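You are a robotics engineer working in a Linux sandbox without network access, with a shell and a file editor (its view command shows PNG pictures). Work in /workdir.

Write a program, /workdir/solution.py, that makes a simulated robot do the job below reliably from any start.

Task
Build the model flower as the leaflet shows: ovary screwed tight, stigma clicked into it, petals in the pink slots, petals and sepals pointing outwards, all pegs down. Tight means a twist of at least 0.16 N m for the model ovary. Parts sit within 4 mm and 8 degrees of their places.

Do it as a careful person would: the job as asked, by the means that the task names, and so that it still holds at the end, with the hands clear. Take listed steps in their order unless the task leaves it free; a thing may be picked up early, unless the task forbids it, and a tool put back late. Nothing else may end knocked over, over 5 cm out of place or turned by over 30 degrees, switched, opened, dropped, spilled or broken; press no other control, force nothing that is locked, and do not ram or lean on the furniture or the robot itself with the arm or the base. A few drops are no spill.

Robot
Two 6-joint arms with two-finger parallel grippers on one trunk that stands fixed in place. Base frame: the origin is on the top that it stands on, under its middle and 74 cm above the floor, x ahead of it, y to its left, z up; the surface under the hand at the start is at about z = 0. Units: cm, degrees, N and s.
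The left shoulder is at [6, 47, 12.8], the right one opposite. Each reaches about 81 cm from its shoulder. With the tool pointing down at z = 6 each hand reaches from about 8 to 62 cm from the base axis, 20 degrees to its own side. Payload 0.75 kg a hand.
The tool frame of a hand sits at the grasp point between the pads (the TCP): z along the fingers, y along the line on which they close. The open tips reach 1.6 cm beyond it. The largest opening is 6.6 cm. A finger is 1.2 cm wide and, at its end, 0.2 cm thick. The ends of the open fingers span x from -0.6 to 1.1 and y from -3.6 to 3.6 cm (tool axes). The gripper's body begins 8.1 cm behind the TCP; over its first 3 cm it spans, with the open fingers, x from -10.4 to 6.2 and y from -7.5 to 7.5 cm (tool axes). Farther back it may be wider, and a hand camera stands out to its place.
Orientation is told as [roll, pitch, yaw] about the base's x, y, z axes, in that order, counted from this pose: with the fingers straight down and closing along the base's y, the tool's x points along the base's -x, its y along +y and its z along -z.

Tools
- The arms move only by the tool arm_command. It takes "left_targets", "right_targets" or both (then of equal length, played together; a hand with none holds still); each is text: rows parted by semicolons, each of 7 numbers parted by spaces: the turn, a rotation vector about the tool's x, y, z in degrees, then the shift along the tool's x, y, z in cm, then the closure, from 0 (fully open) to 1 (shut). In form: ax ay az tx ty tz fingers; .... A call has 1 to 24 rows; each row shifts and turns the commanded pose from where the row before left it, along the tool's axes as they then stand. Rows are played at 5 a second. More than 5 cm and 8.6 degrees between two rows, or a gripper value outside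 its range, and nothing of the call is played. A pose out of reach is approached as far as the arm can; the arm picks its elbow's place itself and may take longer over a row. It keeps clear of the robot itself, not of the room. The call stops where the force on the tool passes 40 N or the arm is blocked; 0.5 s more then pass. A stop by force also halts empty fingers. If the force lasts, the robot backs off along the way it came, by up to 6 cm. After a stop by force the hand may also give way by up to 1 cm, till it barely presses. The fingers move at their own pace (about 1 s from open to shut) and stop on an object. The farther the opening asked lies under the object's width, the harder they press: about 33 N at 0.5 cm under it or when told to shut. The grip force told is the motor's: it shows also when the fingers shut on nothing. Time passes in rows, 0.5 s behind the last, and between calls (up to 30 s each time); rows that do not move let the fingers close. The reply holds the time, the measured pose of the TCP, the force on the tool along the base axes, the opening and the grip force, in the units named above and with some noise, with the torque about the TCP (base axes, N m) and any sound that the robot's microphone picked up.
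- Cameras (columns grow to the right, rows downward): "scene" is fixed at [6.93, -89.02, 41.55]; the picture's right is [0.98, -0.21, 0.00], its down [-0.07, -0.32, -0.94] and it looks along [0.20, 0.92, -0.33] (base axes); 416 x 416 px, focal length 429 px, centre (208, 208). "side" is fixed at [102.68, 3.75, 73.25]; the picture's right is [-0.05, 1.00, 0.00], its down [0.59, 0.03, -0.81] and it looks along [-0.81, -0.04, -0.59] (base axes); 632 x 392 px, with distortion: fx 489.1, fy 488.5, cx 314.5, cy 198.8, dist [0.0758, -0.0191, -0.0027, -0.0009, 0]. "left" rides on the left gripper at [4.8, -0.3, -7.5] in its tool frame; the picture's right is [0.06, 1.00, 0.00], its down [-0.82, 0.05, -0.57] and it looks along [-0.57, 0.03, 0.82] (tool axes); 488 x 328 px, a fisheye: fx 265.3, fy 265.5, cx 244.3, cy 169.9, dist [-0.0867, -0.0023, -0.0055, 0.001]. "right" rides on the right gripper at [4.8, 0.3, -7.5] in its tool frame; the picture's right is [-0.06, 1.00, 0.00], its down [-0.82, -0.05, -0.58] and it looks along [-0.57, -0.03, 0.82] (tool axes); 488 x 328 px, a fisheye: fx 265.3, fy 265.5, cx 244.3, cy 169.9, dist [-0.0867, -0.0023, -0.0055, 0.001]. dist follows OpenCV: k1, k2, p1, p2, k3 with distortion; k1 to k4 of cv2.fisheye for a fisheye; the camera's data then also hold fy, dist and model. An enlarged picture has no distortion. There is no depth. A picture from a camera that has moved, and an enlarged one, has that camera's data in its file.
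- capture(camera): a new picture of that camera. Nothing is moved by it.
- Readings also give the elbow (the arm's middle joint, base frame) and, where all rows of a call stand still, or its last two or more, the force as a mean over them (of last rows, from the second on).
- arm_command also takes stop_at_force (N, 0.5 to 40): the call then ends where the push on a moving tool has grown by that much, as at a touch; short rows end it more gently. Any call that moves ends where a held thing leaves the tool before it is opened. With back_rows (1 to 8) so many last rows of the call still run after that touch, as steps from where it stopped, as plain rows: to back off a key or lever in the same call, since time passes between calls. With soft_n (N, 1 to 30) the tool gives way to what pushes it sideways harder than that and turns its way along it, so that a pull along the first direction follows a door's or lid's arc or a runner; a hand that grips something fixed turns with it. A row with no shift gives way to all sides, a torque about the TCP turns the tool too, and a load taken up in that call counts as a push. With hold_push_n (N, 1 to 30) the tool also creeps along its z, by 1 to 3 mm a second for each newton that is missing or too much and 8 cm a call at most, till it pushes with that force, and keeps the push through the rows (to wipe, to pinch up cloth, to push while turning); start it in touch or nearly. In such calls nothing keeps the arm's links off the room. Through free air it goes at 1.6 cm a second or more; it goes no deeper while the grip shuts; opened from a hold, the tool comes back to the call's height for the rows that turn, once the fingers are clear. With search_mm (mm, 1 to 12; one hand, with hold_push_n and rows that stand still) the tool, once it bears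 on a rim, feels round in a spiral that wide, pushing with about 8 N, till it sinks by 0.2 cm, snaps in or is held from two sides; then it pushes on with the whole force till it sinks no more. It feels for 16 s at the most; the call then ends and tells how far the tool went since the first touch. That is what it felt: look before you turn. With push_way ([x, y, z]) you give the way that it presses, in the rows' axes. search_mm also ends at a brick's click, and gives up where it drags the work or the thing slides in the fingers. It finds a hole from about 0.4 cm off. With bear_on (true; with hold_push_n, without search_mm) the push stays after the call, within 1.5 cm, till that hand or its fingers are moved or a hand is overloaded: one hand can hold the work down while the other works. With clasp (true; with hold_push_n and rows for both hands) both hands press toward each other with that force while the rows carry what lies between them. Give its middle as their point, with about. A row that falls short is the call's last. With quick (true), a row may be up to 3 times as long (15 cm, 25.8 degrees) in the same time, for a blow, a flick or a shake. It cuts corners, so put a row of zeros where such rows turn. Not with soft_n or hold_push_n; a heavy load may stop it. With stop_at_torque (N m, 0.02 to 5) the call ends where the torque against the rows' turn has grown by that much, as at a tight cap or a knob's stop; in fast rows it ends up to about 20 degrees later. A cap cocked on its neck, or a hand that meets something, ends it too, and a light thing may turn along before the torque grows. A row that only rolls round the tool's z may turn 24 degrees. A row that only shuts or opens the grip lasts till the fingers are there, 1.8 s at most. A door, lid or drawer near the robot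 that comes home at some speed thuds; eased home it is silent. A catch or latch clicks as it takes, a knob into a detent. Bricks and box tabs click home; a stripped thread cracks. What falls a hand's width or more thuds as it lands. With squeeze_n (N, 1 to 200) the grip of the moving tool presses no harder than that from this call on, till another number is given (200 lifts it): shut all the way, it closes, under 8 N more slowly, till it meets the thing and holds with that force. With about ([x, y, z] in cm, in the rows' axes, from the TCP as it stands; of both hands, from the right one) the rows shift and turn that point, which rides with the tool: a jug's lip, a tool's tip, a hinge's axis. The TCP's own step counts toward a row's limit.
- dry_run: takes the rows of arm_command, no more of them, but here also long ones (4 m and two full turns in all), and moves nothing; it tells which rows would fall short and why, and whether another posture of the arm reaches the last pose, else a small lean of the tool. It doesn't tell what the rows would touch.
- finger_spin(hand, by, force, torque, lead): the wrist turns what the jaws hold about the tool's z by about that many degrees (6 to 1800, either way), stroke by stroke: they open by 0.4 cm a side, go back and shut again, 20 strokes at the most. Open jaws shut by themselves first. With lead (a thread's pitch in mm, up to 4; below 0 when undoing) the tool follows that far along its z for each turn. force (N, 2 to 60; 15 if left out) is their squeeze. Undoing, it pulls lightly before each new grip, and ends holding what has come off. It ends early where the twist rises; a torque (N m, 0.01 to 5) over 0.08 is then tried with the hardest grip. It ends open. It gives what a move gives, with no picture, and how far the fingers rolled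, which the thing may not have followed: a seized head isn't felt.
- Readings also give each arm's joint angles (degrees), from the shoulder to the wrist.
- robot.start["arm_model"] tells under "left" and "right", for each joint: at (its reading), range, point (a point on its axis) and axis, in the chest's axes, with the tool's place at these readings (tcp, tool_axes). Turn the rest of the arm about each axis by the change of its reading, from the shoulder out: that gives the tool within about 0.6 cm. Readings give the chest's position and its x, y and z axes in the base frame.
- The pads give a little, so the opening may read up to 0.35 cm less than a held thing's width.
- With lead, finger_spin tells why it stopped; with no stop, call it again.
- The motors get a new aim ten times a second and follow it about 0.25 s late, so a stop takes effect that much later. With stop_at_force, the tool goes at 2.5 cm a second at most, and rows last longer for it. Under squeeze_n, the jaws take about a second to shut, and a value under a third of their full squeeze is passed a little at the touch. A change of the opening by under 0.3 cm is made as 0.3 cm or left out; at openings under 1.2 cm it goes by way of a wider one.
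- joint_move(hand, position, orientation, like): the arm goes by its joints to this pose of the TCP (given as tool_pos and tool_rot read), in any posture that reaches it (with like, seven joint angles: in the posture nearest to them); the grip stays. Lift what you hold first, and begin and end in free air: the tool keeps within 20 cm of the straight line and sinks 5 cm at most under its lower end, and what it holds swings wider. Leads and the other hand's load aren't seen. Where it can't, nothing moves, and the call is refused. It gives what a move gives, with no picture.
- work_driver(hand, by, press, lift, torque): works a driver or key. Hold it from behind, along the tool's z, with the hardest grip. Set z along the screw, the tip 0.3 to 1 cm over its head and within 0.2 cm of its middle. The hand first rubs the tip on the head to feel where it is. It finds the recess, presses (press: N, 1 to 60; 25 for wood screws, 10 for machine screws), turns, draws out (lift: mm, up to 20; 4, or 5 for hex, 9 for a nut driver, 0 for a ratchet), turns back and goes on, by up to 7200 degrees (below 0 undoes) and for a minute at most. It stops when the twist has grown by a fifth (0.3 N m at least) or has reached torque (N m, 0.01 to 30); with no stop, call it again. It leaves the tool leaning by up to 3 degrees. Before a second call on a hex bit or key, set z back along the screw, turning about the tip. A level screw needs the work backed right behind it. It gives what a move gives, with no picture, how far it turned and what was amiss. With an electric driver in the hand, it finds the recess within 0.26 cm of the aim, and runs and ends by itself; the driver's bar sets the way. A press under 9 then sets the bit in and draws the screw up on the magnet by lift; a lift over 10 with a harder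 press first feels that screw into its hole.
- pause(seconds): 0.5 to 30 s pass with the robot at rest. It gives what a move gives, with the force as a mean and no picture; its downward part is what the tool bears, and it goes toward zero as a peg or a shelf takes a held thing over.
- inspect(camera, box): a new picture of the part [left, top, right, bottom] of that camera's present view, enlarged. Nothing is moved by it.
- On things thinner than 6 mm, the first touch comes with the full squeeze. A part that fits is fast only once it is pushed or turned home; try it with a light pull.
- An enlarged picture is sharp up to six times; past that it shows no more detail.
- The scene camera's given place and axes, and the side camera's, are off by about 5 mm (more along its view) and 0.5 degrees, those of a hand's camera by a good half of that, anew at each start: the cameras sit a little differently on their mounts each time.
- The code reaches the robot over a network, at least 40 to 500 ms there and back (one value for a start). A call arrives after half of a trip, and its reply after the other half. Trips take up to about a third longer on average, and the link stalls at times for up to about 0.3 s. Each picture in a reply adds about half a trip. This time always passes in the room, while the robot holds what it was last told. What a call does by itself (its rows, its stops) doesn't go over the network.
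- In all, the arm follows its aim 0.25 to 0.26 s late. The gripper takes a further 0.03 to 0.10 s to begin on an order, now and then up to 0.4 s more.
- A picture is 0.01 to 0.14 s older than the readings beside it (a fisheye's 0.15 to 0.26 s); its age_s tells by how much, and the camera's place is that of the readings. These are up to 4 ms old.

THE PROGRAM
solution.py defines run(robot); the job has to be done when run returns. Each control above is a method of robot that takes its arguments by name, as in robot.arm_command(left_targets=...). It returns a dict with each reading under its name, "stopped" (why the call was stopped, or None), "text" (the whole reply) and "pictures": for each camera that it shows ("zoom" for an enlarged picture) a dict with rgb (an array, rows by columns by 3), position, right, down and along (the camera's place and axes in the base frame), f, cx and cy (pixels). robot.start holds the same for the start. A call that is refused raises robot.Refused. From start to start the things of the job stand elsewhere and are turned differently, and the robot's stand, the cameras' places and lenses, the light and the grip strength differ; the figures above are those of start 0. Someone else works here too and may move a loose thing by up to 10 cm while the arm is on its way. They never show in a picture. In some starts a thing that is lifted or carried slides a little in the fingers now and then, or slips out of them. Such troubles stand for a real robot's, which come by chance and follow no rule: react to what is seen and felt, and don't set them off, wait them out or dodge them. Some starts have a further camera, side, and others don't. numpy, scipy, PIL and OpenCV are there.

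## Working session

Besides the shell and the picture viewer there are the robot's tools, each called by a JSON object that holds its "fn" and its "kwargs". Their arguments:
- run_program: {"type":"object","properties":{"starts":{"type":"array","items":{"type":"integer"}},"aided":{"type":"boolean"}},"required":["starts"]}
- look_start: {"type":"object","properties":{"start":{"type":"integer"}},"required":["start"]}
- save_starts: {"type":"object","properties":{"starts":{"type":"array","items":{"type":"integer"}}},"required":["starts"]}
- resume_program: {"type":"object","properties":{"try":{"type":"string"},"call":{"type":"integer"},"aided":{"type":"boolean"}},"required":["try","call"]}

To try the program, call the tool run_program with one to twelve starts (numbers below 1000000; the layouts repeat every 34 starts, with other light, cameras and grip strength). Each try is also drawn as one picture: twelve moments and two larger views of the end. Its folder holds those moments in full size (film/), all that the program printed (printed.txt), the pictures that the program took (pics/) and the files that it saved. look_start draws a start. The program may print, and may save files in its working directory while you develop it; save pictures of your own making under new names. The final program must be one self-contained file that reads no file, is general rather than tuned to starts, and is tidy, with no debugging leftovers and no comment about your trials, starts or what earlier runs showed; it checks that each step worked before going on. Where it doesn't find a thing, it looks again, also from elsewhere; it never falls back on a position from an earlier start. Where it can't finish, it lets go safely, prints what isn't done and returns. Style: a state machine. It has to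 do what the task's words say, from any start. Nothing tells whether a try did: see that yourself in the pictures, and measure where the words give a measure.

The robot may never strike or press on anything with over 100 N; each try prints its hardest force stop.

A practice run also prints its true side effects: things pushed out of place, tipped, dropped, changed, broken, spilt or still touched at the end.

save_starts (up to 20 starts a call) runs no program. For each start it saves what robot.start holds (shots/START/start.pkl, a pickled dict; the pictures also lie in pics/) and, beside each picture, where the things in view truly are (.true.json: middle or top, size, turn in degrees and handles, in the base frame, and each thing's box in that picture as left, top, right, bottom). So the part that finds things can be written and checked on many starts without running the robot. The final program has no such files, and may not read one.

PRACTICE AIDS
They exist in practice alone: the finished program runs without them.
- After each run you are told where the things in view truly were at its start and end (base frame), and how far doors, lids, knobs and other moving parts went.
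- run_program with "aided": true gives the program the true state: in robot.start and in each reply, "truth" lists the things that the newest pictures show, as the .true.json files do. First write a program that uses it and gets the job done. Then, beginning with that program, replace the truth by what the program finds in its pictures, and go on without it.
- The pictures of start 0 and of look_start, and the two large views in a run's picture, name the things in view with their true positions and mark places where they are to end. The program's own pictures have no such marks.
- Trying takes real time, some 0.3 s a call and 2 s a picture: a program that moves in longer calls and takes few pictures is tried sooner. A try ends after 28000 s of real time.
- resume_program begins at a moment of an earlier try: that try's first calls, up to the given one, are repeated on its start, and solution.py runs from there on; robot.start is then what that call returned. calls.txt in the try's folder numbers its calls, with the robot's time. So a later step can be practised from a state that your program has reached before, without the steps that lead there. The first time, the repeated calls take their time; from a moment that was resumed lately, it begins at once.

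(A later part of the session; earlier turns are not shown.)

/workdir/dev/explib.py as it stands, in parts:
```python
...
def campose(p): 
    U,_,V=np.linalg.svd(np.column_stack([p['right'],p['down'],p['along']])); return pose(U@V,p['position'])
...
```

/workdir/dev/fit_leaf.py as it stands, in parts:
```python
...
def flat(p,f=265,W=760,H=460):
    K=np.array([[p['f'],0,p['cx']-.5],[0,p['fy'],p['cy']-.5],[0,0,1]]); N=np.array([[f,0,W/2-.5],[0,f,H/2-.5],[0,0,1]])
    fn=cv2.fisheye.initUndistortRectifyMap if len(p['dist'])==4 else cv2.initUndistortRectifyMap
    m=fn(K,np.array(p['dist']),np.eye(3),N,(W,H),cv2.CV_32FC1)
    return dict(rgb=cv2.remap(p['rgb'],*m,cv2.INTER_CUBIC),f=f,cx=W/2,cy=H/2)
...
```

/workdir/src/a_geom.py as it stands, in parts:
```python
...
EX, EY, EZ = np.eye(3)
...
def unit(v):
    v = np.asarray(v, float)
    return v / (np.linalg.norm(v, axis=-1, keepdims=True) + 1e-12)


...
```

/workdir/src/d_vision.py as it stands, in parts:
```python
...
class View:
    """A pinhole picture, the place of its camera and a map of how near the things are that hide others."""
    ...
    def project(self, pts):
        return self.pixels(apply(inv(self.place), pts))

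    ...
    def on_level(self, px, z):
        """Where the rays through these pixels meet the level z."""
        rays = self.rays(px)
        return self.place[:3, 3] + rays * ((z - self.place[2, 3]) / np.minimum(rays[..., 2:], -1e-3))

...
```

```bash
cd /workdir; cat dev/common.py dev/fit.py dev/explib.py dev/cal2.py dev/fit_stand.py dev/fit_finger.py dev/fit_leaf.py dev/e2.py
```

```text
import sys,os,pickle,glob,json,time
sys.path.insert(0,'/workdir/dev')
from mont import mont
for _f in sorted(glob.glob('/workdir/src/*.py')): exec(compile(open(_f).read(),_f,'exec'))
np.set_printoptions(precision=3,suppress=True,linewidth=170)
DOWN=np.diag([-1.,1,-1])
def campose(p): 
    U,_,V=np.linalg.svd(np.column_stack([p['right'],p['down'],p['along']])); return pose(U@V,p['position'])
def toolcam(st,h):
    m=st['arm_model'][h]; U,_,V=np.linalg.svd(np.array(m['tool_axes']).T)
    return inv(pose(U@V,np.array(m['tcp'])+st['chest position']))@campose(st['pictures'][h])
def save(name,rgb): cv2.imwrite('/workdir/view/'+name+'.png',np.ascontiguousarray(rgb[...,::-1]))
# generic multi-view shape fitter
from common import *
from cal2 import truecam
CAST={'right':(0.05,-0.08),'left':(0.01,-0.02)}
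def loadviews(run,tag,skip=(),tcam=truecam,cast=CAST):
    st,log=pickle.load(open(f'/workdir/runs/{run}/log.pkl','rb'))
    out=[]
    for i,l in enumerate(log):
        if l[0]=='pic' and l[2]==tag and i not in skip:
            v=View(l[4],tcam(l[1],l[4]),cast[l[1]]); v.rgb=l[4]['rgb']; v.i=i; v.place0=v.place.copy(); v.corr=np.zeros(6); out.append(v)
    return out
def draw(v,shape,T,scale=1,creases=True,reach=4,floor=None):
    im=cv2.resize(v.rgb,None,fx=scale,fy=scale,interpolation=cv2.INTER_CUBIC)[...,::-1].copy()
    o=Outline(v,shape,T,400,creases,floor)
    if len(o.spots):
        d,c=find_edges(v,o.spots,o.normals,o.tints,reach,o.outer)
        for s,cc in zip(o.spots,c):
            cv2.circle(im,tuple(np.round(((s+.5)*scale-.5)*4).astype(int).tolist()),3,(255,255,255) if cc>.3 else (0,0,255),-1,cv2.LINE_AA,2)
    cv2.putText(im,str(getattr(v,'i','')),(4,16),0,0.55,(0,255,255),1)
    return im
def fit(make,th,sig,objs,reaches,camsig=(.05,.12),free=True,creases=True,floor=None,posesig=(3,20),extra=None):
    """objs: list of [pose, views]"""
    th=np.array(th,float); th0=th.copy(); sig=np.array(sig,float); n=len(th)
    views=[v for T,vs in objs for v in vs]; N=n+6*len(objs)+6*len(views)
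    for reach in reaches:
        S=make(th); dV=[]
        for k in range(n):
            t=th.copy(); t[k]+=1e-3; dV.append((make(t,True)-S.vertices)/1e-3)
        dV=np.array(dV)
        H=np.zeros((N,N)); g=np.zeros(N); vi=0; stats=[]
        for oi,(T,vs) in enumerate(objs):
            for v in vs:
                o=Outline(v,S,T,400,creases and reach<7,floor)
                a0=n+6*oi; b0=n+6*len(objs)+6*vi; vi+=1
                cs=np.repeat(camsig,3)*(1 if reach<12 else .3)
                H[b0:b0+6,b0:b0+6]+=np.diag(1/cs**2); g[b0:b0+6]-=v.corr/cs**2
                if len(o.spots)<5: continue
                d,c=find_edges(v,o.spots,o.normals,o.tints,reach,o.outer)
                Jp=edge_jacobian(v,T,o.points,o.normals)
                a,b=S.edges[o.edge].T
                J=np.zeros((len(d),N)); J[:,a0:a0+6]=Jp
                J[:,:n]=np.einsum('kpi,pi->pk',dV[:,a]*(1-o.part)[:,None]+dV[:,b]*o.part[:,None],Jp[:,:3])
                J[:,b0:b0+6]=-edge_jacobian(v,v.place,apply(inv(v.place)@T,o.points),o.normals)
                s=max(.6,reach/3); w=c/(1+(d/s)**2)/s**2*0.3
                H+=J.T@(J*w[:,None]); g+=J.T@(w*d); stats.append((np.sqrt((w*d*d).sum()/max(w.sum(),1e-9)),c.mean()))
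            H[a0:a0+6,a0:a0+6]+=np.diag(1/np.repeat(posesig,3)**2)
        sg=sig if (free and reach<12) else sig*1e-3
        H[:n,:n]+=np.diag(1/sg**2); g[:n]-=(th-th0)/sg**2 if (free and reach<12) else 0
        if extra and reach<12:
            r=extra(th); Je=np.array([(extra(th+1e-4*e)-r)/1e-4 for e in np.eye(n)]).T
            H[:n,:n]+=Je.T@Je; g[:n]-=Je.T@r
        x=np.linalg.solve(H,g); th+=x[:n]
        for oi,ob in enumerate(objs): ob[0]=ob[0]@twist(x[n+6*oi:n+6*oi+6])
        for vi,v in enumerate(views):
            v.corr+=x[n+6*len(objs)+6*vi:][:6]; v.place=v.place0@twist(v.corr)
    print('rms/clear',np.array(stats).T)
    return th,np.sqrt(np.diag(np.linalg.inv(H)))[:n]
def verts(lofts):
    out=[]
    for r,_ in lofts:
        r=np.asarray(r,float); out+=[*r.reshape(-1,3),r[0].mean(0),r[-1].mean(0)]
    return np.array(out)
def maker(f): return lambda t,only=False: verts(f(t)) if only else Shape(f(t))

import pickle, time
VERB=False
DOWN=np.diag([-1.,1,-1])
def rd(o,h): return pose(Rotation.from_euler('xyz',o[h+'_tool_rot'],degrees=True).as_matrix()@DOWN,o[h+'_tool_pos'])
def campose(p): 
    U,_,V=np.linalg.svd(np.column_stack([p['right'],p['down'],p['along']])); return pose(U@V,p['position'])
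class X:
    def __init__(s,robot,start=None):
        s.r=robot; st=start or robot.start; s.st=st
        s.ch={h:Chain(h,st) for h in HANDS}
        s.cmd={h:rd(robot.start,h) for h in HANDS}
        s.g={h:0 for h in HANDS}
        s.tc={}
        for h in HANDS:
            m=st['arm_model'][h]; U,_,V=np.linalg.svd(np.array(m['tool_axes']).T)
            s.tc[h]=inv(pose(U@V,np.array(m['tcp'])+st['chest position']))@campose(st['pictures'][h])
        s.log=[]; s.o=robot.start
    def rows(s,h,path,g,**kw):
        rows=[];c=s.cmd[h]
        for T in path:
            d=untwist(inv(c)@T); c=T
            rows.append(' '.join('%.4f'%v for v in [*d[3:],*d[:3],g]))
        t0=time.time()
        for k in range(0,len(rows),24):
            o=s.r.arm_command(**{h+'_targets':';'.join(rows[k:k+24])},**kw)
        s.cmd[h]=c; s.g[h]=g; s.o=o
        e=rd(o,h)
        if VERB: print(h,np.round(c[:3,3],2),'err',np.round(e[:3,3]-c[:3,3],2),np.round(rotvec(e[:3,:3]@c[:3,:3].T),1),'F',o[h+'_wrist_force'],'w',o[h+'_gripper_width'],'t',o['t'],o['stopped'],'n',len(rows),'%.1fs'%(time.time()-t0))
        s.log.append(('move',h,c,{k:v for k,v in o.items() if k!='pictures'}))
        return o
    def move(s,h,T,g=None,step=(4.5,8),still=0,**kw):
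        g=s.g[h] if g is None else g
        d,a=gap(s.cmd[h],T); n=int(max(1,np.ceil(d/step[0]),np.ceil(a/step[1])))
        return s.rows(h,[blend(s.cmd[h],T,(i+1)/n) for i in range(n)]+[T]*still,g,**kw)
    def jmove(s,h,T,g=None,quick=True,still=1):
        g=s.g[h] if g is None else g
        ch=s.ch[h]; qa=ch.inverse(s.cmd[h]); qb=ch.inverse(T)
        lim=(9,18) if quick else (4.8,8.4)
        for n in range(1,200):
            P=[ch.forward(qa+(qb-qa)*i/n) for i in range(n+1)]
            G=np.array([gap(a,b) for a,b in zip(P,P[1:])])
            if (G.max(0)<lim).all(): break
        return s.rows(h,P[1:]+[T]*still,g,**({'quick':True} if quick else {}))
    def ok(s,h,T):
        q=s.ch[h].inverse(T)
        return q is not None and q[2]>28 and (q>s.ch[h].limits[:,0]+4).all() and (q<s.ch[h].limits[:,1]-4).all() and abs(q[3])<110 and q[4]>15
    def px(s,h,P,T=None):
        c=s.st['pictures'][h]; X=apply(inv((s.cmd[h] if T is None else T)@s.tc[h]),P).reshape(-1,1,3)
        K=np.array([[c['f'],0,c['cx']],[0,c['fy'],c['cy']],[0,0,1]])
        return cv2.fisheye.projectPoints(X,np.zeros(3),np.zeros(3),K,np.array(c['dist']))[0].reshape(-1,2)
    def zoom(s,h,P,rad,tag=None):
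        C=s.cmd[h]@s.tc[h]; u=s.px(h,np.array([P]))[0]; r=265*rad/np.linalg.norm(C[:3,3]-P)
        box=[int(max(0,u[0]-r)),int(max(0,u[1]-r)),int(min(488,u[0]+r)),int(min(328,u[1]+r))]
        return s.box(h,box,tag)
    def box(s,h,box,tag=None):
        o=s.r.inspect(camera=h,box=box); s.log.append(('pic',h,tag,box,o['pictures']['zoom'],s.o.get(h+'_gripper_width'))); return o['pictures']['zoom']
    def cap(s,h,tag=None):
        o=s.r.capture(camera=h); s.log.append(('pic',h,tag,None,o['pictures'][h],s.o.get(h+'_gripper_width'))); return o['pictures'][h]
    def save(s): pickle.dump((s.st,s.log),open('log.pkl','wb'))
    def view(s,h,P,dist,az,el,yaw):
        """camera at dist from P, seen from azimuth az, el from vertical; camera 'up' chosen by yaw"""
        d=-(heading(az)*math.sin(math.radians(el))+EZ*math.cos(math.radians(el)))
        C=frame(d,np.cross(heading(yaw),d),np.array(P)-d*dist)
        return C@turn([-8,0,0])@inv(s.tc[h])
# calibration of start 2 from run 006 -> function truecam(h,picture)
from common import *
from scipy.optimize import least_squares
def build():
    st,log=pickle.load(open('/workdir/runs/006_start2/log.pkl','rb')); obs=pickle.load(open('/workdir/dev/obs.pkl','rb'))
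    D={h:[] for h in HANDS}; ch={h:Chain(h,st) for h in HANDS}; tc={h:toolcam(st,h) for h in HANDS}; stud=[]
    for l,o in obs:
        p=l[4]; K=np.array([[p['f'],0,p['cx']-.5],[0,p['f'],p['cy']-.5],[0,0,1]])
        X=np.array([heading(a)*(3.3 if n=='y' else 5) for n,a,u in o]); U=np.array([u for n,a,u in o])
        _,rv,tv=cv2.solvePnP(X,U,K,None,flags=cv2.SOLVEPNP_IPPE); rv,tv=cv2.solvePnPRefineLM(X,U,K,None,rv,tv)
        T=pose(cv2.Rodrigues(rv)[0],tv[:,0]); h=l[1]
        if np.abs(cv2.projectPoints(X,rv,tv,K,None)[0][:,0]-U).max()<0.6: D[h].append((ch[h].inverse(campose(p)@inv(tc[h])),T,p))
    pickle.dump(D,open('/workdir/dev/discD.pkl','wb'))
    def res(x):
        S=pose(rot_z(-6+x[0]),[28.3+x[1],1.1+x[2],11+x[3]]); r=[x[0]*.1,x[1],x[2],x[3]*.1]
        for h,y in (('left',x[4:16]),('right',x[16:28])):
            r+=[*(y[:6]*.1),*(y[6:]*0.005)]
            for q,T,_ in D[h]:
                d=untwist(inv(S)@ch[h].forward(q+y[6:])@tc[h]@twist(y[:6])@T); r+=[*d[:3],*(d[3:]*0.2)]
        return np.array(r)
    s=least_squares(res,np.zeros(28)); print(s.x[:4],s.x[4:16],s.x[16:],sep='\n')
    pickle.dump((st,tc,{'left':s.x[4:16],'right':s.x[16:]}),open('/workdir/dev/cal2.pkl','wb'))
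if __name__=='__main__': build()
st2,tc,Y=pickle.load(open('/workdir/dev/cal2.pkl','rb')); ch={h:Chain(h,st2) for h in HANDS}
def truecam(h,p): return ch[h].forward(ch[h].inverse(campose(p)@inv(tc[h]))+Y[h][6:])@tc[h]@twist(Y[h][:6])
from fit import *
TINTS['steel']=lambda u,v,l: step(u+0.14,0.03)*step(0.25-u,0.04)*step(v+0.2,0.04)
def rect(a,b,c,z): return [(x,y,z) for x,y in [(a,b-c),(a-c,b),(c-a,b),(-a,b-c),(-a,c-b),(c-a,-b),(a-c,-b),(a,c-b)]]
def lofts(t):
    ry,a,b,c,rs,h,ch,cr,zp=t; out=[]
    for k in range(5):
        out.append((apply(turn([0,0,72*k])@shift([3.3,0,0]),round_rings([(-.004,ry),(0,ry)],16)),'yellow'))
        out.append((apply(turn([0,0,72*k+36])@shift([5,0,0]),[rect(a,b,c,zp-.004),rect(a,b,c,zp)]),'pink'))
    out.append((round_rings([(0,rs),(h-ch,rs),(h,rs-cr)],16),'steel'))
    return out
V=loadviews('006_start2','disc'); print(len(V))
objs=[[pose(rot_z(-6),[28.3,1.1,11.]),V]]
make=maker(lofts)
th,sd=fit(make,[.68,.955,.805,.08,.4,1.4,.2,.1,0],[.1,.1,.1,.05,.1,.3,.1,.1,.05],objs,[25,20,14,10,8,6,5,4,3,3,2,2],creases=False,camsig=(.1,.3))
print(th,sd,objs[0][0],sep='\n'); S=make(th); T=objs[0][0]
D=Shape([(round_rings([(-2,7.),(0,7.)],60),'green')])
ims=[]
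for v in V[::3]:
    im=draw(v,S,T,creases=False); v.rgb=im[...,::-1]; ims.append(draw(v,D,T,creases=True))
mont(ims[:12],'view/a.png',4,480)
from fit import *
import cal2
TINTS['steel']=lambda u,v,l: step(u+0.14,0.03)*step(0.25-u,0.04)*step(v+0.2,0.04)*step(80-l,10)
def rings(t,w,s):
    zt,x0,x1,yi,yo=t[:5]; out=[[(x1,yi,zt),(x0,yi,zt),(x0,yo,zt),(x1,yo,zt)]]
    for z,(a,b,c,d) in zip((-1.5,-4.2,-5.6,-7.0),t[5:].reshape(-1,4)): out.append([(b,c,z),(a,c,z),(a,d,z),(b,d,z)])
    return (np.array(out)+[0,w/2,0])*[1,s,1]
th=np.array([1.6,-.5,.7,0,.15, -1.3,1.4,.2,1.2, -2.1,2.1,.4,2.2, -2.5,2.6,.5,2.6, -2.6,2.7,.6,2.4])
sig=[.02,.3,.3,.1,.1]+[.5]*16
st,log=pickle.load(open('runs/007_start2/log.pkl','rb'))
groups=[]
V=[]
for i,l in enumerate(log):
    if l[0]=='other': O=l[1:]
    if l[0]=='pic' and l[2]=='tips':
        Tr=O[0] if np.shape(O[0])==(4,4) else O[1]; Tr=cal2.ch['right'].forward(cal2.ch['right'].inverse(Tr)+cal2.Y['right'][6:])
        v=View(l[4],inv(shift([-.0,0,0])@Tr)@truecam('left',l[4]),CAST['left']); v.rgb=l[4]['rgb']; v.i=i; v.w=O[-1]; v.grp=i; V.append(v)
st,log=pickle.load(open('runs/006_start2/log.pkl','rb'))
for i,l in enumerate(log):
    if l[0]=='pic' and l[2]=='fingers':
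        h=l[1]; p=l[4]; print(i,h,l[3],l[5:],[k for k in range(i-3,i) if log[k][0]=='move'])
        o=[m for m in log[:i] if m[0]=='move' and m[1]==h][-1][3]
        Tt=pose(Rotation.from_euler('xyz',o[h+'_tool_rot'],degrees=True).as_matrix()@DOWN,o[h+'_tool_pos'])
        v=View(p,inv(Tt)@campose(p),CAST[h]); v.rgb=p['rgb']; v.i=i; v.w=o[h+'_gripper_width']; v.grp=h; V.append(v); print(v.w,untwist(inv(cal2.tc[h])@v.place))
        v.place=cal2.tc[h]@twist(cal2.Y[h][:6])@pose((inv(cal2.tc[h])@v.place)[:3,:3])
print(cal2.Y)
mk=lambda t,w: Shape([(rings(t,w,1),'steel'),(rings(t,w,-1),'steel')])
pickle.dump(V,open('dev/fingerV.pkl','wb'))
mont([draw(v,mk(th,v.w),np.eye(4),creases=False) for v in V],'view/a.png',4,480)
th0=th.copy(); sig=np.array(sig); n=len(th); G={'left':0,'right':1}; N=n+18
corr=np.zeros((3,6))
for v in V: v.g=G.get(v.grp,2); v.place0=v.place.copy()
cs=np.array([[.25]*3+[.25]*3]*2+[[.6]*3+[.4]*3]).ravel()
for reach in [25,20,15,12,10,8,6,5,4,3,3,3,2,2]:
    H=np.zeros((N,N)); g=np.zeros(N); S_=[]
    for v in V:
        S=mk(th,v.w); dV=np.array([(mk(th+1e-3*e,v.w).vertices-S.vertices)/1e-3 for e in np.eye(n)]); T=np.eye(4)
        o=Outline(v,S,T,900,False); k=(o.points[:,2]>-6.3)&o.outer
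        d,c=find_edges(v,o.spots,o.normals,o.tints,reach,o.outer); c=c*k
        Jp=edge_jacobian(v,T,o.points,o.normals); a,b=S.edges[o.edge].T; J=np.zeros((len(d),N))
        J[:,:n]=np.einsum('kpi,pi->pk',dV[:,a]*(1-o.part)[:,None]+dV[:,b]*o.part[:,None],Jp[:,:3])
        J[:,n+6*v.g:n+6*v.g+6]=-edge_jacobian(v,v.place,apply(inv(v.place),o.points),o.normals)
        s=max(1,reach/3); w=c/(1+(d/s)**2)/s**2*0.1
        H+=J.T@(J*w[:,None]); g+=J.T@(w*d); S_.append(np.sqrt((w*d*d).sum()/w.sum()))
    sg=np.concatenate([sig,cs]); H+=np.diag(1/sg**2); g-=np.concatenate([th-th0,corr.ravel()])/sg**2
    x=np.linalg.solve(H,g); th=th+x[:n]; corr+=x[n:].reshape(3,6)
    for v in V: v.place=v.place0@twist(corr[v.g])
print(np.array(S_),th[:5],th[5:].reshape(-1,4),corr,sep='\n')
for h in HANDS: print(h,untwist(twist(cal2.Y[h][:6])@twist(corr[G[h]])), (cal2.tc[h]@twist(cal2.Y[h][:6])@twist(corr[G[h]]))[:3,3],cal2.tc[h][:3,3])
mont([draw(v,mk(th,v.w),np.eye(4),creases=False) for v in V],'view/a.png',4,480)
from fit import *
TINTS['paper']=lambda u,v,l: step(u+0.11,0.02)*step(0.12-u,0.03)*step(v+0.2,0.03)*step(l-45,8)
def flat(p,f=265,W=760,H=460):
    K=np.array([[p['f'],0,p['cx']-.5],[0,p['fy'],p['cy']-.5],[0,0,1]]); N=np.array([[f,0,W/2-.5],[0,f,H/2-.5],[0,0,1]])
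    fn=cv2.fisheye.initUndistortRectifyMap if len(p['dist'])==4 else cv2.initUndistortRectifyMap
    m=fn(K,np.array(p['dist']),np.eye(3),N,(W,H),cv2.CV_32FC1)
    return dict(rgb=cv2.remap(p['rgb'],*m,cv2.INTER_CUBIC),f=f,cx=W/2,cy=H/2)
if __name__=='__main__':
    ims=[]
    for s in (4,17,22,1):
        st=pickle.load(open(f'shots/{s}/start.pkl','rb')); p=st['pictures']['side']; q=flat(p,p['f'],632,392); v=View(q,campose(p)); 
        im=cv2.resize(q['rgb'][...,::-1],None,fx=2,fy=2,interpolation=cv2.INTER_CUBIC)
        for g in range(0,1264,100): cv2.putText(im,str(g),(g,12),0,.4,(0,255,255)); im[::5,g]=(0,255,255)
        for g in range(0,784,100): cv2.putText(im,str(g),(0,g),0,.4,(0,255,255)); im[g,::5]=(0,255,255)
        ims.append(im)
    cv2.imwrite('view/a.png',np.vstack(ims[:2]))
GP=np.array([[x,y,z] for z in (-8.1,-14) for x in (-10.4,0,6.2) for y in (-7.5,7.5)]+[[0,y,1.6] for y in (-3.6,3.6)]+[[0,y,-4] for y in(-6.5,6.5)]+[[6,0,-6.5]])
def run(robot):
    x=X(robot); rng=np.random.default_rng(1)
    S=np.array([28.3,1.1,11.])
    def free(h,T):
        P=apply(T,GP); s=x.ch[h].shoulder
        return x.ok(h,T) and P[:,2].min()>7 and not ((P[:,0]>37)&(P[:,2]<11.5)&(P[:,1]<0)).any() and not ((np.linalg.norm(P[:,:2]-S[:2],axis=1)<13)&(P[:,2]<15)).any() and not ((P[:,0]>49)&(P[:,2]<28)&(np.abs(P[:,1])<30)).any() and np.linalg.norm(P[:,:2]-s[:2],axis=1).min()>15
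    def go(h,T):
        ch=x.ch[h]; qa=ch.inverse(x.cmd[h]); qb=ch.inverse(T)
        if not all(free(h,ch.forward(qa+(qb-qa)*t)) for t in np.linspace(0.1,0.9,12)):
            for A in (x.cmd[h],T):
                for up in (9,6,3):
                    if x.ok(h,shift([0,0,up])@A): x.jmove(h,shift([0,0,up])@A,still=0); break
        x.jmove(h,T,still=2)
    park={'left':pose(DOWN,[22,36,26]),'right':pose(DOWN,[22,-36,26])}
    x.jmove('left',park['left'])
    jobs=[('right','sepal20',[18,-28.6,1.2],4.5),('right','stigma',[11.8,-34.5,.6],5.5),('right','sepal90',[45.7,-41.2,1.5],4.5),('right','stamen',[42.0,-39.2,5],6),
          ('left','petal',[27.5,19.9,3.2],6),('left','ovary',[42.8,21,3.0],5)]
    for h,tag,P,rad in jobs:
        poses=[]
        for az,el in [(0,0)]+[(a,e) for a in range(0,360,60) for e in ((35,) if a%120 else (62,))]:
            cand=[]
            for e in (el,el-10,el-20):
                for dist in (16,19,22,26,30):
                    for yaw in range(0,360,30):
                        T=x.view(h,P,dist,az+(0 if tag!='petal' else 30),max(e,0.01),yaw)
                        if T[2,2]<-0.3 and free(h,T): cand.append((dist+(el-e)+3*T[2,2]+abs(x.ch[h].inverse(T)[5]-40)/60,T))
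            if cand: poses.append(min(cand,key=lambda c:c[0])[1])
        poses.sort(key=lambda T:x.ch[h].inverse(T)[5])
        for T in poses:
            go(h,T); x.zoom(h,P,rad,tag)
            if T is poses[0]: x.cap(h,tag+'w')
        if tag in('stamen','ovary'): go(h,park[h])
    # the right gripper seen by the left camera
    G=np.array([25,-3,22.])
    T=x.view('left',G+[0,0,4],26,100,70,280); print(x.ok('left',T))
    for yaw in range(0,360,30):
        T=x.view('left',G+[0,0,4],28,100,78,yaw)
        if x.ok('left',T) and T[2,2]<-0.4: break
    x.jmove('left',T)
    for a in (10,55,100,-35,-80):
        x.jmove('right',pose(rot_z(a)@DOWN,G),0.5,still=2); x.log.append(('other',rd(x.o,'right'),x.o['right_gripper_width'])); x.zoom('left',G+[0,0,6],12,'grip'); x.zoom('left',G+[0,0,2],5.5,'tips')
    x.save()
```

```bash
cd /workdir; head -60 dev/summ.txt; cat dev/mont.py; python3 -c "
import pickle
s=pickle.load(open('shots/0/start.pkl','rb'))
print(s.keys()); print(s['arm_model']['left'])
print({k:[kk for kk in v] for k,v in s['pictures'].items()})
"
```

```text
== 0 ['scene', 'right', 'left', 'side'] [28.56, 4.12, 26.37] [28.04, -21.61, 30.76]
    flower model stand [39.6, -4.7, 6.3] [15.0, 15.0, 12.5] -78.0 0 [0.0, 12.5] 
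    model petal [23.1, 39.8, 1.4] [6.2, 9.3, 5.1] 166.0 18 [-2.4, 5.3] 
    model petal [26.9, 26.7, 2.8] [6.2, 9.3, 5.1] -85.0 4 [0.0, 5.7] 
    model petal [27.6, 18.1, 2.8] [6.2, 9.3, 5.1] -85.0 4 [0.0, 5.7] 
    model petal [35.6, 39.2, 1.4] [6.2, 9.3, 5.1] 146.0 19 [-2.8, 5.6] 
    model petal [37.8, 27.7, 2.8] [6.2, 9.3, 5.1] -85.0 4 [0.0, 5.7] 
    model sepal [23.1, -31.8, 1.9] [3.0, 6.7, 3.4] -87.0 7 [-0.1, 3.8] 
    model sepal [26.1, -41.5, 2.0] [3.0, 6.7, 3.4] -90.0 3 [0.1, 3.9] 
    model sepal [26.1, -36.5, 2.0] [3.0, 6.7, 3.4] -90.0 3 [0.1, 3.9] 
    model sepal [26.1, -26.5, 2.0] [3.0, 6.7, 3.4] -90.0 3 [0.1, 3.9] 
    model sepal [26.1, -21.5, 2.0] [3.0, 6.7, 3.4] -90.0 3 [0.1, 3.9] 
    model stamen [41.5, -41.5, 4.8] [1.3, 1.3, 8.8] -90.0 0 [0.5, 9.2] 
    model stamen [41.5, -36.5, 4.8] [1.3, 1.3, 8.8] -90.0 0 [0.5, 9.2] 
    model stamen [41.5, -31.5, 4.8] [1.3, 1.3, 8.8] -90.0 0 [0.5, 9.2] 
    model stamen [41.5, -26.5, 4.8] [1.3, 1.3, 8.8] -90.0 0 [0.5, 9.2] 
    model stamen [41.5, -21.5, 4.8] [1.3, 1.3, 8.8] -90.0 0 [0.5, 9.2] 
== 1 ['scene', 'right', 'left', 'side'] [28.22, 6.46, 28.72] [32.32, -13.96, 26.49]
    flower model stand [34.4, 0.9, 6.3] [15.0, 15.0, 12.5] -15.0 0 [0.0, 12.5] 
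    model petal [26.2, 39.5, 1.4] [6.2, 9.3, 5.1] -174.0 19 [-2.8, 5.6] 
    model petal [26.9, 20.9, 2.8] [6.2, 9.3, 5.1] -91.0 4 [0.0, 5.7] 
    model petal [27.1, 29.5, 2.8] [6.2, 9.3, 5.1] -91.0 4 [0.0, 5.7] 
    model petal [38.1, 29.2, 2.8] [6.2, 9.3, 5.1] -91.0 4 [0.0, 5.7] 
    model petal [38.4, 37.8, 2.8] [6.2, 9.3, 5.1] -91.0 4 [0.0, 5.7] 
    model sepal [8.2, -30.2, 0.9] [3.0, 6.7, 3.4] 92.0 20 [-1.8, 3.6] 
    model sepal [15.9, -36.9, 0.9] [3.0, 6.7, 3.4] 102.0 20 [-1.8, 3.6] 
    model sepal [22.0, -44.8, 1.9] [3.0, 6.7, 3.4] -136.0 11 [-0.3, 4.1] 
    model sepal [30.8, -19.5, 2.0] [3.0, 6.7, 3.4] -179.0 7 [-0.1, 4.1] 
    model sepal [42.2, -47.6, 1.5] [3.0, 6.7, 3.4] -5.0 90 [-0.8, 3.8] 
    model stamen [41.5, -41.5, 4.8] [1.3, 1.3, 8.8] -90.0 0 [0.5, 9.2] 
    model stamen [41.5, -36.5, 4.8] [1.3, 1.3, 8.8] -90.0 0 [0.5, 9.2] 
    model stamen [41.5, -31.5, 4.8] [1.3, 1.3, 8.8] -90.0 0 [0.5, 9.2] 
    model stamen [41.5, -26.5, 4.8] [1.3, 1.3, 8.8] -90.0 0 [0.5, 9.2] 
    model stamen [41.5, -21.5, 4.8] [1.3, 1.3, 8.8] -90.0 0 [0.5, 9.2] 
== 2 ['scene', 'right', 'left', 'side'] [31.9, 15.27, 26.52] [30.49, -17.8, 26.6]
    flower model stand [28.3, 1.1, 6.3] [15.0, 15.0, 12.5] -132.0 0 [0.0, 12.5] 
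    model petal [27.5, 19.9, 2.8] [6.2, 9.3, 5.1] -90.0 4 [0.0, 5.7] 
    model petal [27.5, 28.5, 2.8] [6.2, 9.3, 5.1] -90.0 4 [0.0, 5.7] 
    model petal [27.5, 37.1, 2.8] [6.2, 9.3, 5.1] -90.0 3 [0.0, 5.7] 
    model petal [38.5, 28.5, 2.8] [6.2, 9.3, 5.1] -90.0 4 [0.0, 5.7] 
    model petal [38.5, 37.1, 2.8] [6.2, 9.3, 5.1] -90.0 4 [0.0, 5.7] 
    model sepal [18.0, -28.6, 0.9] [3.0, 6.7, 3.4] 179.0 20 [-1.8, 3.6] 
    model sepal [26.8, -33.6, 2.0] [3.0, 6.7, 3.4] -92.0 3 [0.1, 3.9] 
    model sepal [27.2, -23.6, 2.0] [3.0, 6.7, 3.4] -92.0 3 [0.1, 3.9] 
    model sepal [27.3, -18.6, 2.0] [3.0, 6.7, 3.4] -92.0 3 [0.1, 3.9] 
    model sepal [45.7, -41.2, 1.5] [3.0, 6.7, 3.4] 88.0 90 [-0.8, 3.8] 
    model stamen [42.0, -39.2, 4.8] [1.3, 1.3, 8.8] -92.0 0 [0.5, 9.2] 
    model stamen [42.2, -34.2, 4.8] [1.3, 1.3, 8.8] -92.0 0 [0.5, 9.2] 
    model stamen [42.4, -29.2, 4.8] [1.3, 1.3, 8.8] -92.0 0 [0.5, 9.2] 
    model stamen [42.6, -24.2, 4.8] [1.3, 1.3, 8.8] -92.0 0 [0.5, 9.2] 
    model stamen [42.7, -19.2, 4.8] [1.3, 1.3, 8.8] -92.0 0 [0.5, 9.2] 
== 3 ['scene', 'right', 'left', 'side'] [32.46, 14.07, 26.5] [33.6, -10.63, 26.41]
    flower model stand [30.3, 5.7, 6.3] [15.0, 15.0, 12.5] -121.0 0 [0.0, 12.5] 
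    model petal [21.2, 26.0, 2.8] [6.2, 9.3, 5.1] -100.0 4 [0.0, 5.7] 
    model petal [22.7, 34.5, 2.8] [6.2, 9.3, 5.1] -100.0 4 [0.0, 5.7] 
    model petal [24.1, 43.0, 2.8] [6.2, 9.3, 5.1] -100.0 4 [0.0, 5.7] 
    model petal [33.5, 32.7, 2.8] [6.2, 9.3, 5.1] -100.0 4 [0.0, 5.7] 
    model petal [39.4, 43.2, 1.4] [6.2, 9.3, 5.1] 169.0 19 [-2.8, 5.6] 
    model sepal [4.8, -23.5, 0.9] [3.0, 6.7, 3.4] 65.0 20 [-1.8, 3.6] 
    model sepal [11.6, -30.7, 0.9] [3.0, 6.7, 3.4] 0.0 20 [-1.8, 3.6] 
import sys,cv2,numpy as np
def mont(files,out,cols=3,h=480):
    ims=[]
    for f in files:
        im=cv2.imread(f) if isinstance(f,str) else f
        s=h/im.shape[0]
        im=cv2.resize(im,None,fx=s,fy=s,interpolation=cv2.INTER_CUBIC if s>1 else cv2.INTER_AREA)
        if isinstance(f,str): cv2.putText(im,'/'.join(f.split('/')[-3:]).replace('/pics','')[-28:],(4,14),0,0.45,(0,255,255),1)
        ims.append(im)
    w=max(i.shape[1] for i in ims)
    rows=(len(ims)+cols-1)//cols
    M=np.zeros((rows*h,cols*w,3),np.uint8)
    for k,i in enumerate(ims):
        M[k//cols*h:k//cols*h+i.shape[0],k%cols*w:k%cols*w+i.shape[1]]=i[:h]
    cv2.imwrite(out,M)
if __name__=='__main__':
    mont(sys.argv[4:],sys.argv[1],int(sys.argv[2]),int(sys.argv[3]))
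dict_keys(['stopped', 'text', 't', 'left_tool_pos', 'left_tool_rot', 'left_wrist_force', 'left_torque', 'left_gripper_width', 'left_finger_force', 'left_joint angles', 'left_elbow', 'right_tool_pos', 'right_tool_rot', 'right_wrist_force', 'right_torque', 'right_gripper_width', 'right_finger_force', 'right_joint angles', 'right_elbow', 'chest position', 'chest axes', 'pictures', 'arm_model'])
{'at': [62.25, 32.71, 0.0, 34.73, 0.02, 113.9, 61.89], 'range': [[-175.0, 175.0], [-104.0, 70.0], [0.0, 0.0], [2.0, 178.0], [-175.0, 175.0], [-105.0, 126.0], [-175.0, 175.0]], 'point': [[6.0, 47.0, -4.8], [6.0, 47.0, 0.0], [6.0, 47.0, 0.0], [15.88, 28.22, 22.03], [24.48, 11.87, 29.7], [28.78, 3.7, 33.54], [28.66, 3.92, 23.06]], 'axis': [[0.0, 0.0, -1.0], [0.885, 0.4656, 0.0], [0.0, 0.0, 0.0], [0.885, 0.4656, 0.0], [-0.4299, 0.8173, -0.3836], [0.8851, 0.4654, -0.0003], [0.0112, -0.0207, 0.9997]], 'slides': [False, False, False, False, False, False, False], 'tcp': [28.56, 4.11, 13.57], 'tool_axes': [[-0.9999, 0.0055, 0.0105], [0.0057, 0.9998, 0.0206], [-0.0104, 0.0207, -0.9997]]}
{'scene': ['position', 'right', 'down', 'along', 'f', 'cx', 'cy', 'age_s', 'rgb'], 'right': ['position', 'right', 'down', 'along', 'f', 'cx', 'cy', 'fy', 'dist', 'model', 'age_s', 'rgb'], 'left': ['position', 'right', 'down', 'along', 'f', 'cx', 'cy', 'fy', 'dist', 'model', 'age_s', 'rgb'], 'side': ['position', 'right', 'down', 'along', 'f', 'cx', 'cy', 'fy', 'dist', 'model', 'age_s', 'rgb']}
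```

View /workdir/start0/pics/000_side.png

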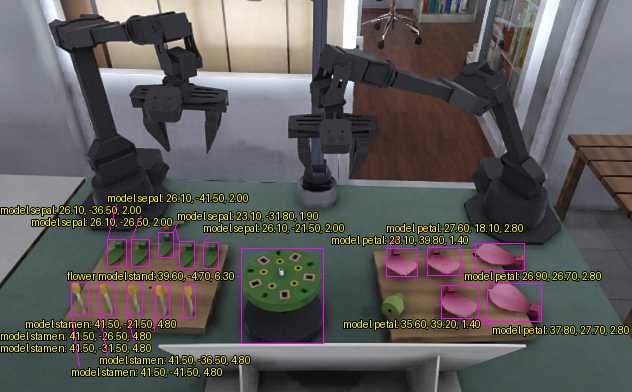

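```bash
cd /workdir; cat > dev/t1.py <<'E'
from fit_leaf import *
from scipy.optimize import least_squares
def V(s):
    st=pickle.load(open(f'shots/{s}/start.pkl','rb')); p=st['pictures']['side']; q=flat(p,p['f'],632,392); return View(q,campose(p))
v=V(4)
b=v.on_level(np.array([(825,302),(942,513)])/2,0); print(b,np.linalg.norm(b[0]-b[1]))
d=unit(b[1]-b[0]); n=np.cross(d,EZ); 
if n[0]<0:n=-n
def res(x):
    return (v.project(b+x[0]*n+x[1]*EZ)-np.array([(958,137),(1152,340)])/2).ravel()
r=least_squares(res,[10,25]); print(r.x,r.fun)
B=v.on_level(np.array([(670,484),(848,460),(937,650),(722,686)])/2,1.8); print(B,np.linalg.norm(B-np.roll(B,1,0),axis=1))
v=V(17)
for c in ([(752,473),(985,540),(948,730),(679,628)],[(390,316),(521,370),(408,482),(247,409)]):
    B=v.on_level(np.array(c)/2,1.8); print(B,np.linalg.norm(B-np.roll(B,1,0),axis=1))
E
python3 dev/t1.py
python3 - <<'E'
import re,json,ast
import numpy as np
cur=None;D={}
for l in open('/workdir/dev/summ.txt'):
    if l.startswith('=='): cur=int(l.split()[1]); D[cur]=[]; print('\n',cur,'side' in l,end=' '); continue
    m=re.match(r'\s+(.*?) (\[.*?\]) (\[.*?\]) (\S+) (\S+)',l)
    n=m[1].split()[-1]; c=ast.literal_eval(m[2])
    if n=='stamen':
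        D[cur].append(c)
        if len(D[cur]) in(1,5): print('st(%d,%d)'%(c[0],c[1]),end=' ')
    elif n=='stand': print('S(%d,%d)'%(c[0],c[1]),end=' ')
    elif int(m[5])>5: print('%s(%d,%d,%.0f|%d,%s)'%(n[0],c[0],c[1],c[2],float(m[4]),m[5]),end=' ')
E
```

```text
[[ 52.914  15.078   0.   ]
 [ 54.04  -25.516   0.   ]] 40.60963067141983
[14.478 25.847] [ 1.395  1.225 -1.166 -1.43 ]
[[ 22.257 -17.615   1.8  ]
 [ 44.833 -17.276   1.8  ]
 [ 45.294 -42.832   1.8  ]
 [ 22.667 -43.202   1.8  ]] [25.59  22.578 25.561 22.629]
[[24.529 15.815  1.8  ]
 [21.435 41.345  1.8  ]
 [44.646 43.065  1.8  ]
 [46.947 17.703  1.8  ]] [22.498 25.716 23.275 25.466]
[[ 21.481 -40.869   1.8  ]
 [ 22.261 -17.906   1.8  ]
 [ 44.883 -17.855   1.8  ]
 [ 45.106 -43.424   1.8  ]] [23.763 22.977 22.622 25.57 ]

 0 True S(39,-4) p(23,39,1|166,18) p(35,39,1|146,19) s(23,-31,2|-87,7) st(41,-41) st(41,-21) 
 1 True S(34,0) p(26,39,1|-174,19) s(8,-30,1|92,20) s(15,-36,1|102,20) s(22,-44,2|-136,11) s(30,-19,2|-179,7) s(42,-47,2|-5,90) st(41,-41) st(41,-21) 
 2 True S(28,1) s(18,-28,1|179,20) s(45,-41,2|88,90) st(42,-39) st(42,-19) 
 3 True S(30,5) p(39,43,1|169,19) s(4,-23,1|65,20) s(11,-30,1|0,20) s(28,-14,2|-138,28) s(36,-41,2|6,90) st(36,-36) st(36,-16) 
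 4 True S(32,-1) p(21,31,1|-87,19) s(12,-25,1|-21,20) s(22,-41,2|-111,7) st(41,-24) st(41,-39) 
 5 True S(29,0) s(12,-29,1|-152,20) st(42,-19) st(44,-39) 
 6 True S(27,-2) p(25,41,1|-125,19) s(10,-28,1|102,20) s(14,-34,1|69,20) s(23,-16,2|164,90) s(36,-47,1|105,168) st(43,-19) st(45,-39) 
 7 True S(27,-2) s(16,-28,1|7,20) s(33,-43,2|-27,7) st(41,-41) st(41,-21) 
 8 True S(33,-2) p(23,41,1|-55,19) s(11,-29,1|-47,20) st(43,-41) st(44,-21) 
 9 True S(35,-2) p(22,40,1|146,19) p(27,17,1|-49,19) s(16,-30,1|-100,20) st(41,-41) st(41,-21) 
 10 True S(27,0) p(45,38,1|-172,18) s(18,-32,1|-165,20) st(43,-42) st(45,-22) 
 11 True S(29,2) s(8,-26,1|-154,20) st(36,-36) st(36,-16) 
 12 True S(28,0) p(36,41,0|83,34) s(15,-29,1|-151,20) st(41,-41) st(42,-21) 
 13 True S(28,1) p(22,45,1|-150,18) s(4,-21,1|0,20) st(36,-36) st(36,-16) 
 14 True S(34,0) p(27,25,1|59,19) p(43,37,1|79,18) s(12,-32,1|105,20) s(15,-23,1|-1,20) s(31,-38,2|-24,8) st(41,-36) st(41,-16) 
 15 True S(27,-3) p(21,37,1|-91,19) p(27,18,1|26,19) st(41,-41) st(42,-21) 
 16 True S(28,6) s(10,-22,1|-58,20) s(17,-13,2|-96,7) st(36,-36) st(36,-16) 
 17 True S(32,0) p(22,40,1|-132,18) s(11,-29,1|160,20) st(41,-41) st(41,-21) 
 18 True S(34,-1) p(21,39,0|89,36) s(12,-27,1|5,20) s(33,-19,2|-175,6) st(41,-41) st(41,-21) 
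 19 True S(33,0) p(20,35,1|-90,18) p(38,43,1|74,18) s(8,-34,1|88,20) s(22,-14,2|149,19) st(36,-36) st(36,-16) 
 20 True S(34,-1) p(21,39,1|-102,19) s(8,-29,1|93,20) s(35,-18,2|-140,29) st(42,-41) st(42,-21) 
 21 True S(23,0) p(24,40,1|-179,18) s(15,-32,1|-70,20) s(22,-44,2|34,24) s(34,-19,2|-159,7) st(41,-41) st(41,-21) 
 22 True S(28,4) p(36,41,1|-141,19) s(9,-30,1|101,20) s(12,-22,1|-104,20) st(37,-36) st(38,-16) 
 23 True S(35,-3) p(44,27,1|78,18) s(9,-27,1|-19,20) st(41,-42) st(43,-22) 
 24 True S(26,1) p(19,42,0|149,33) st(41,-41) st(41,-21) 
 25 True S(33,4) p(28,20,1|-28,19) s(11,-26,1|-113,20) st(42,-16) st(43,-36) 
 26 True S(25,1) p(37,43,1|-131,19) s(10,-34,1|-164,20) s(21,-39,2|-19,90) st(37,-18) st(37,-28) 
 27 True S(36,-1) p(45,40,0|-154,35) s(10,-28,1|-63,20) st(42,-20) st(42,-40) 
 28 True S(30,0) p(38,40,1|-157,19) p(39,25,1|116,19) s(12,-26,1|47,20) s(25,-17,2|-73,7) s(32,-14,1|-90,168) s(35,-43,2|1,7) st(41,-42) st(43,-22) 
 29 True S(31,-2) p(21,36,1|-129,19) s(11,-30,1|-133,20) s(36,-19,2|-160,7) st(42,-41) st(43,-21) 
 30 True S(30,0) p(26,41,1|129,18) st(41,-19) st(43,-39) 
 31 True S(32,-1) s(9,-26,1|88,20) s(12,-33,1|77,20) st(41,-40) st(42,-20) 
 32 True S(34,-7) p(38,35,1|-179,18) s(13,-33,1|128,20) st(41,-46) st(41,-26) 
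 33 True S(33,6) p(23,48,0|81,36) s(15,-23,1|-170,20) s(27,-35,2|-5,7) st(41,-13) st(42,-33) 
```

```bash
cd /workdir; cat dev/showlog.py; python3 dev/showlog.py 007_start2 view/a.png 3 440 grip
```

```text
from common import *
st,log=pickle.load(open(sys.argv[1]+'/log.pkl','rb'))
tags=sys.argv[5:]; ims=[]
for i,l in enumerate(log):
    if l[0]=='pic' and l[2] in tags:
        im=np.ascontiguousarray(l[4]['rgb'][...,::-1]); cv2.putText(im,f'{i} {l[2]}',(4,16),0,0.55,(0,255,255),1); ims.append(im)
mont(ims,'view/'+sys.argv[2]+'.png',int(sys.argv[3]),int(sys.argv[4]))Traceback (most recent call last):
  File "/workdir/dev/showlog.py", line 2, in <module>
    st,log=pickle.load(open(sys.argv[1]+'/log.pkl','rb'))
                       ~~~~^^^^^^^^^^^^^^^^^^^^^^^^^^^^^
FileNotFoundError: [Errno 2] No such file or directory: '007_start2/log.pkl'
```

View /workdir/view/a.png

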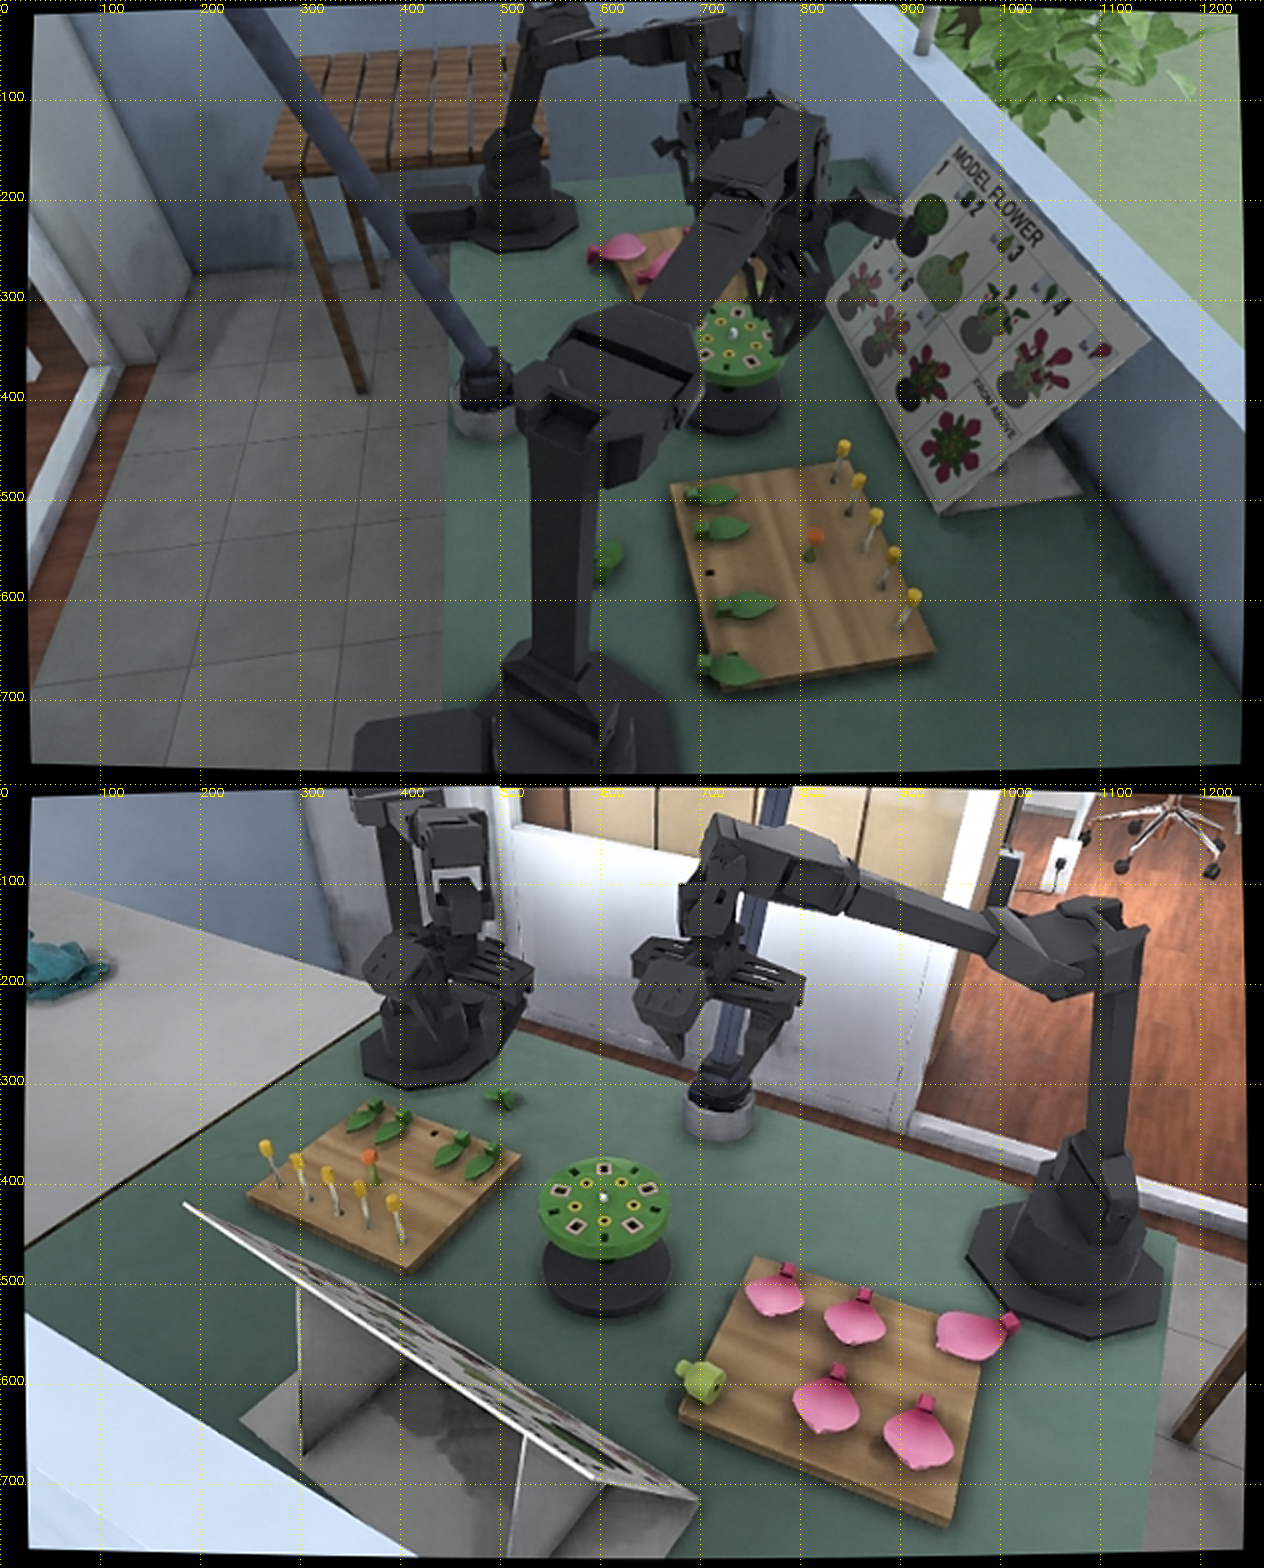

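```bash
cd /workdir; python3 dev/showlog.py runs/007_start2 a 3 440 grip
```

```text
(no output)
```

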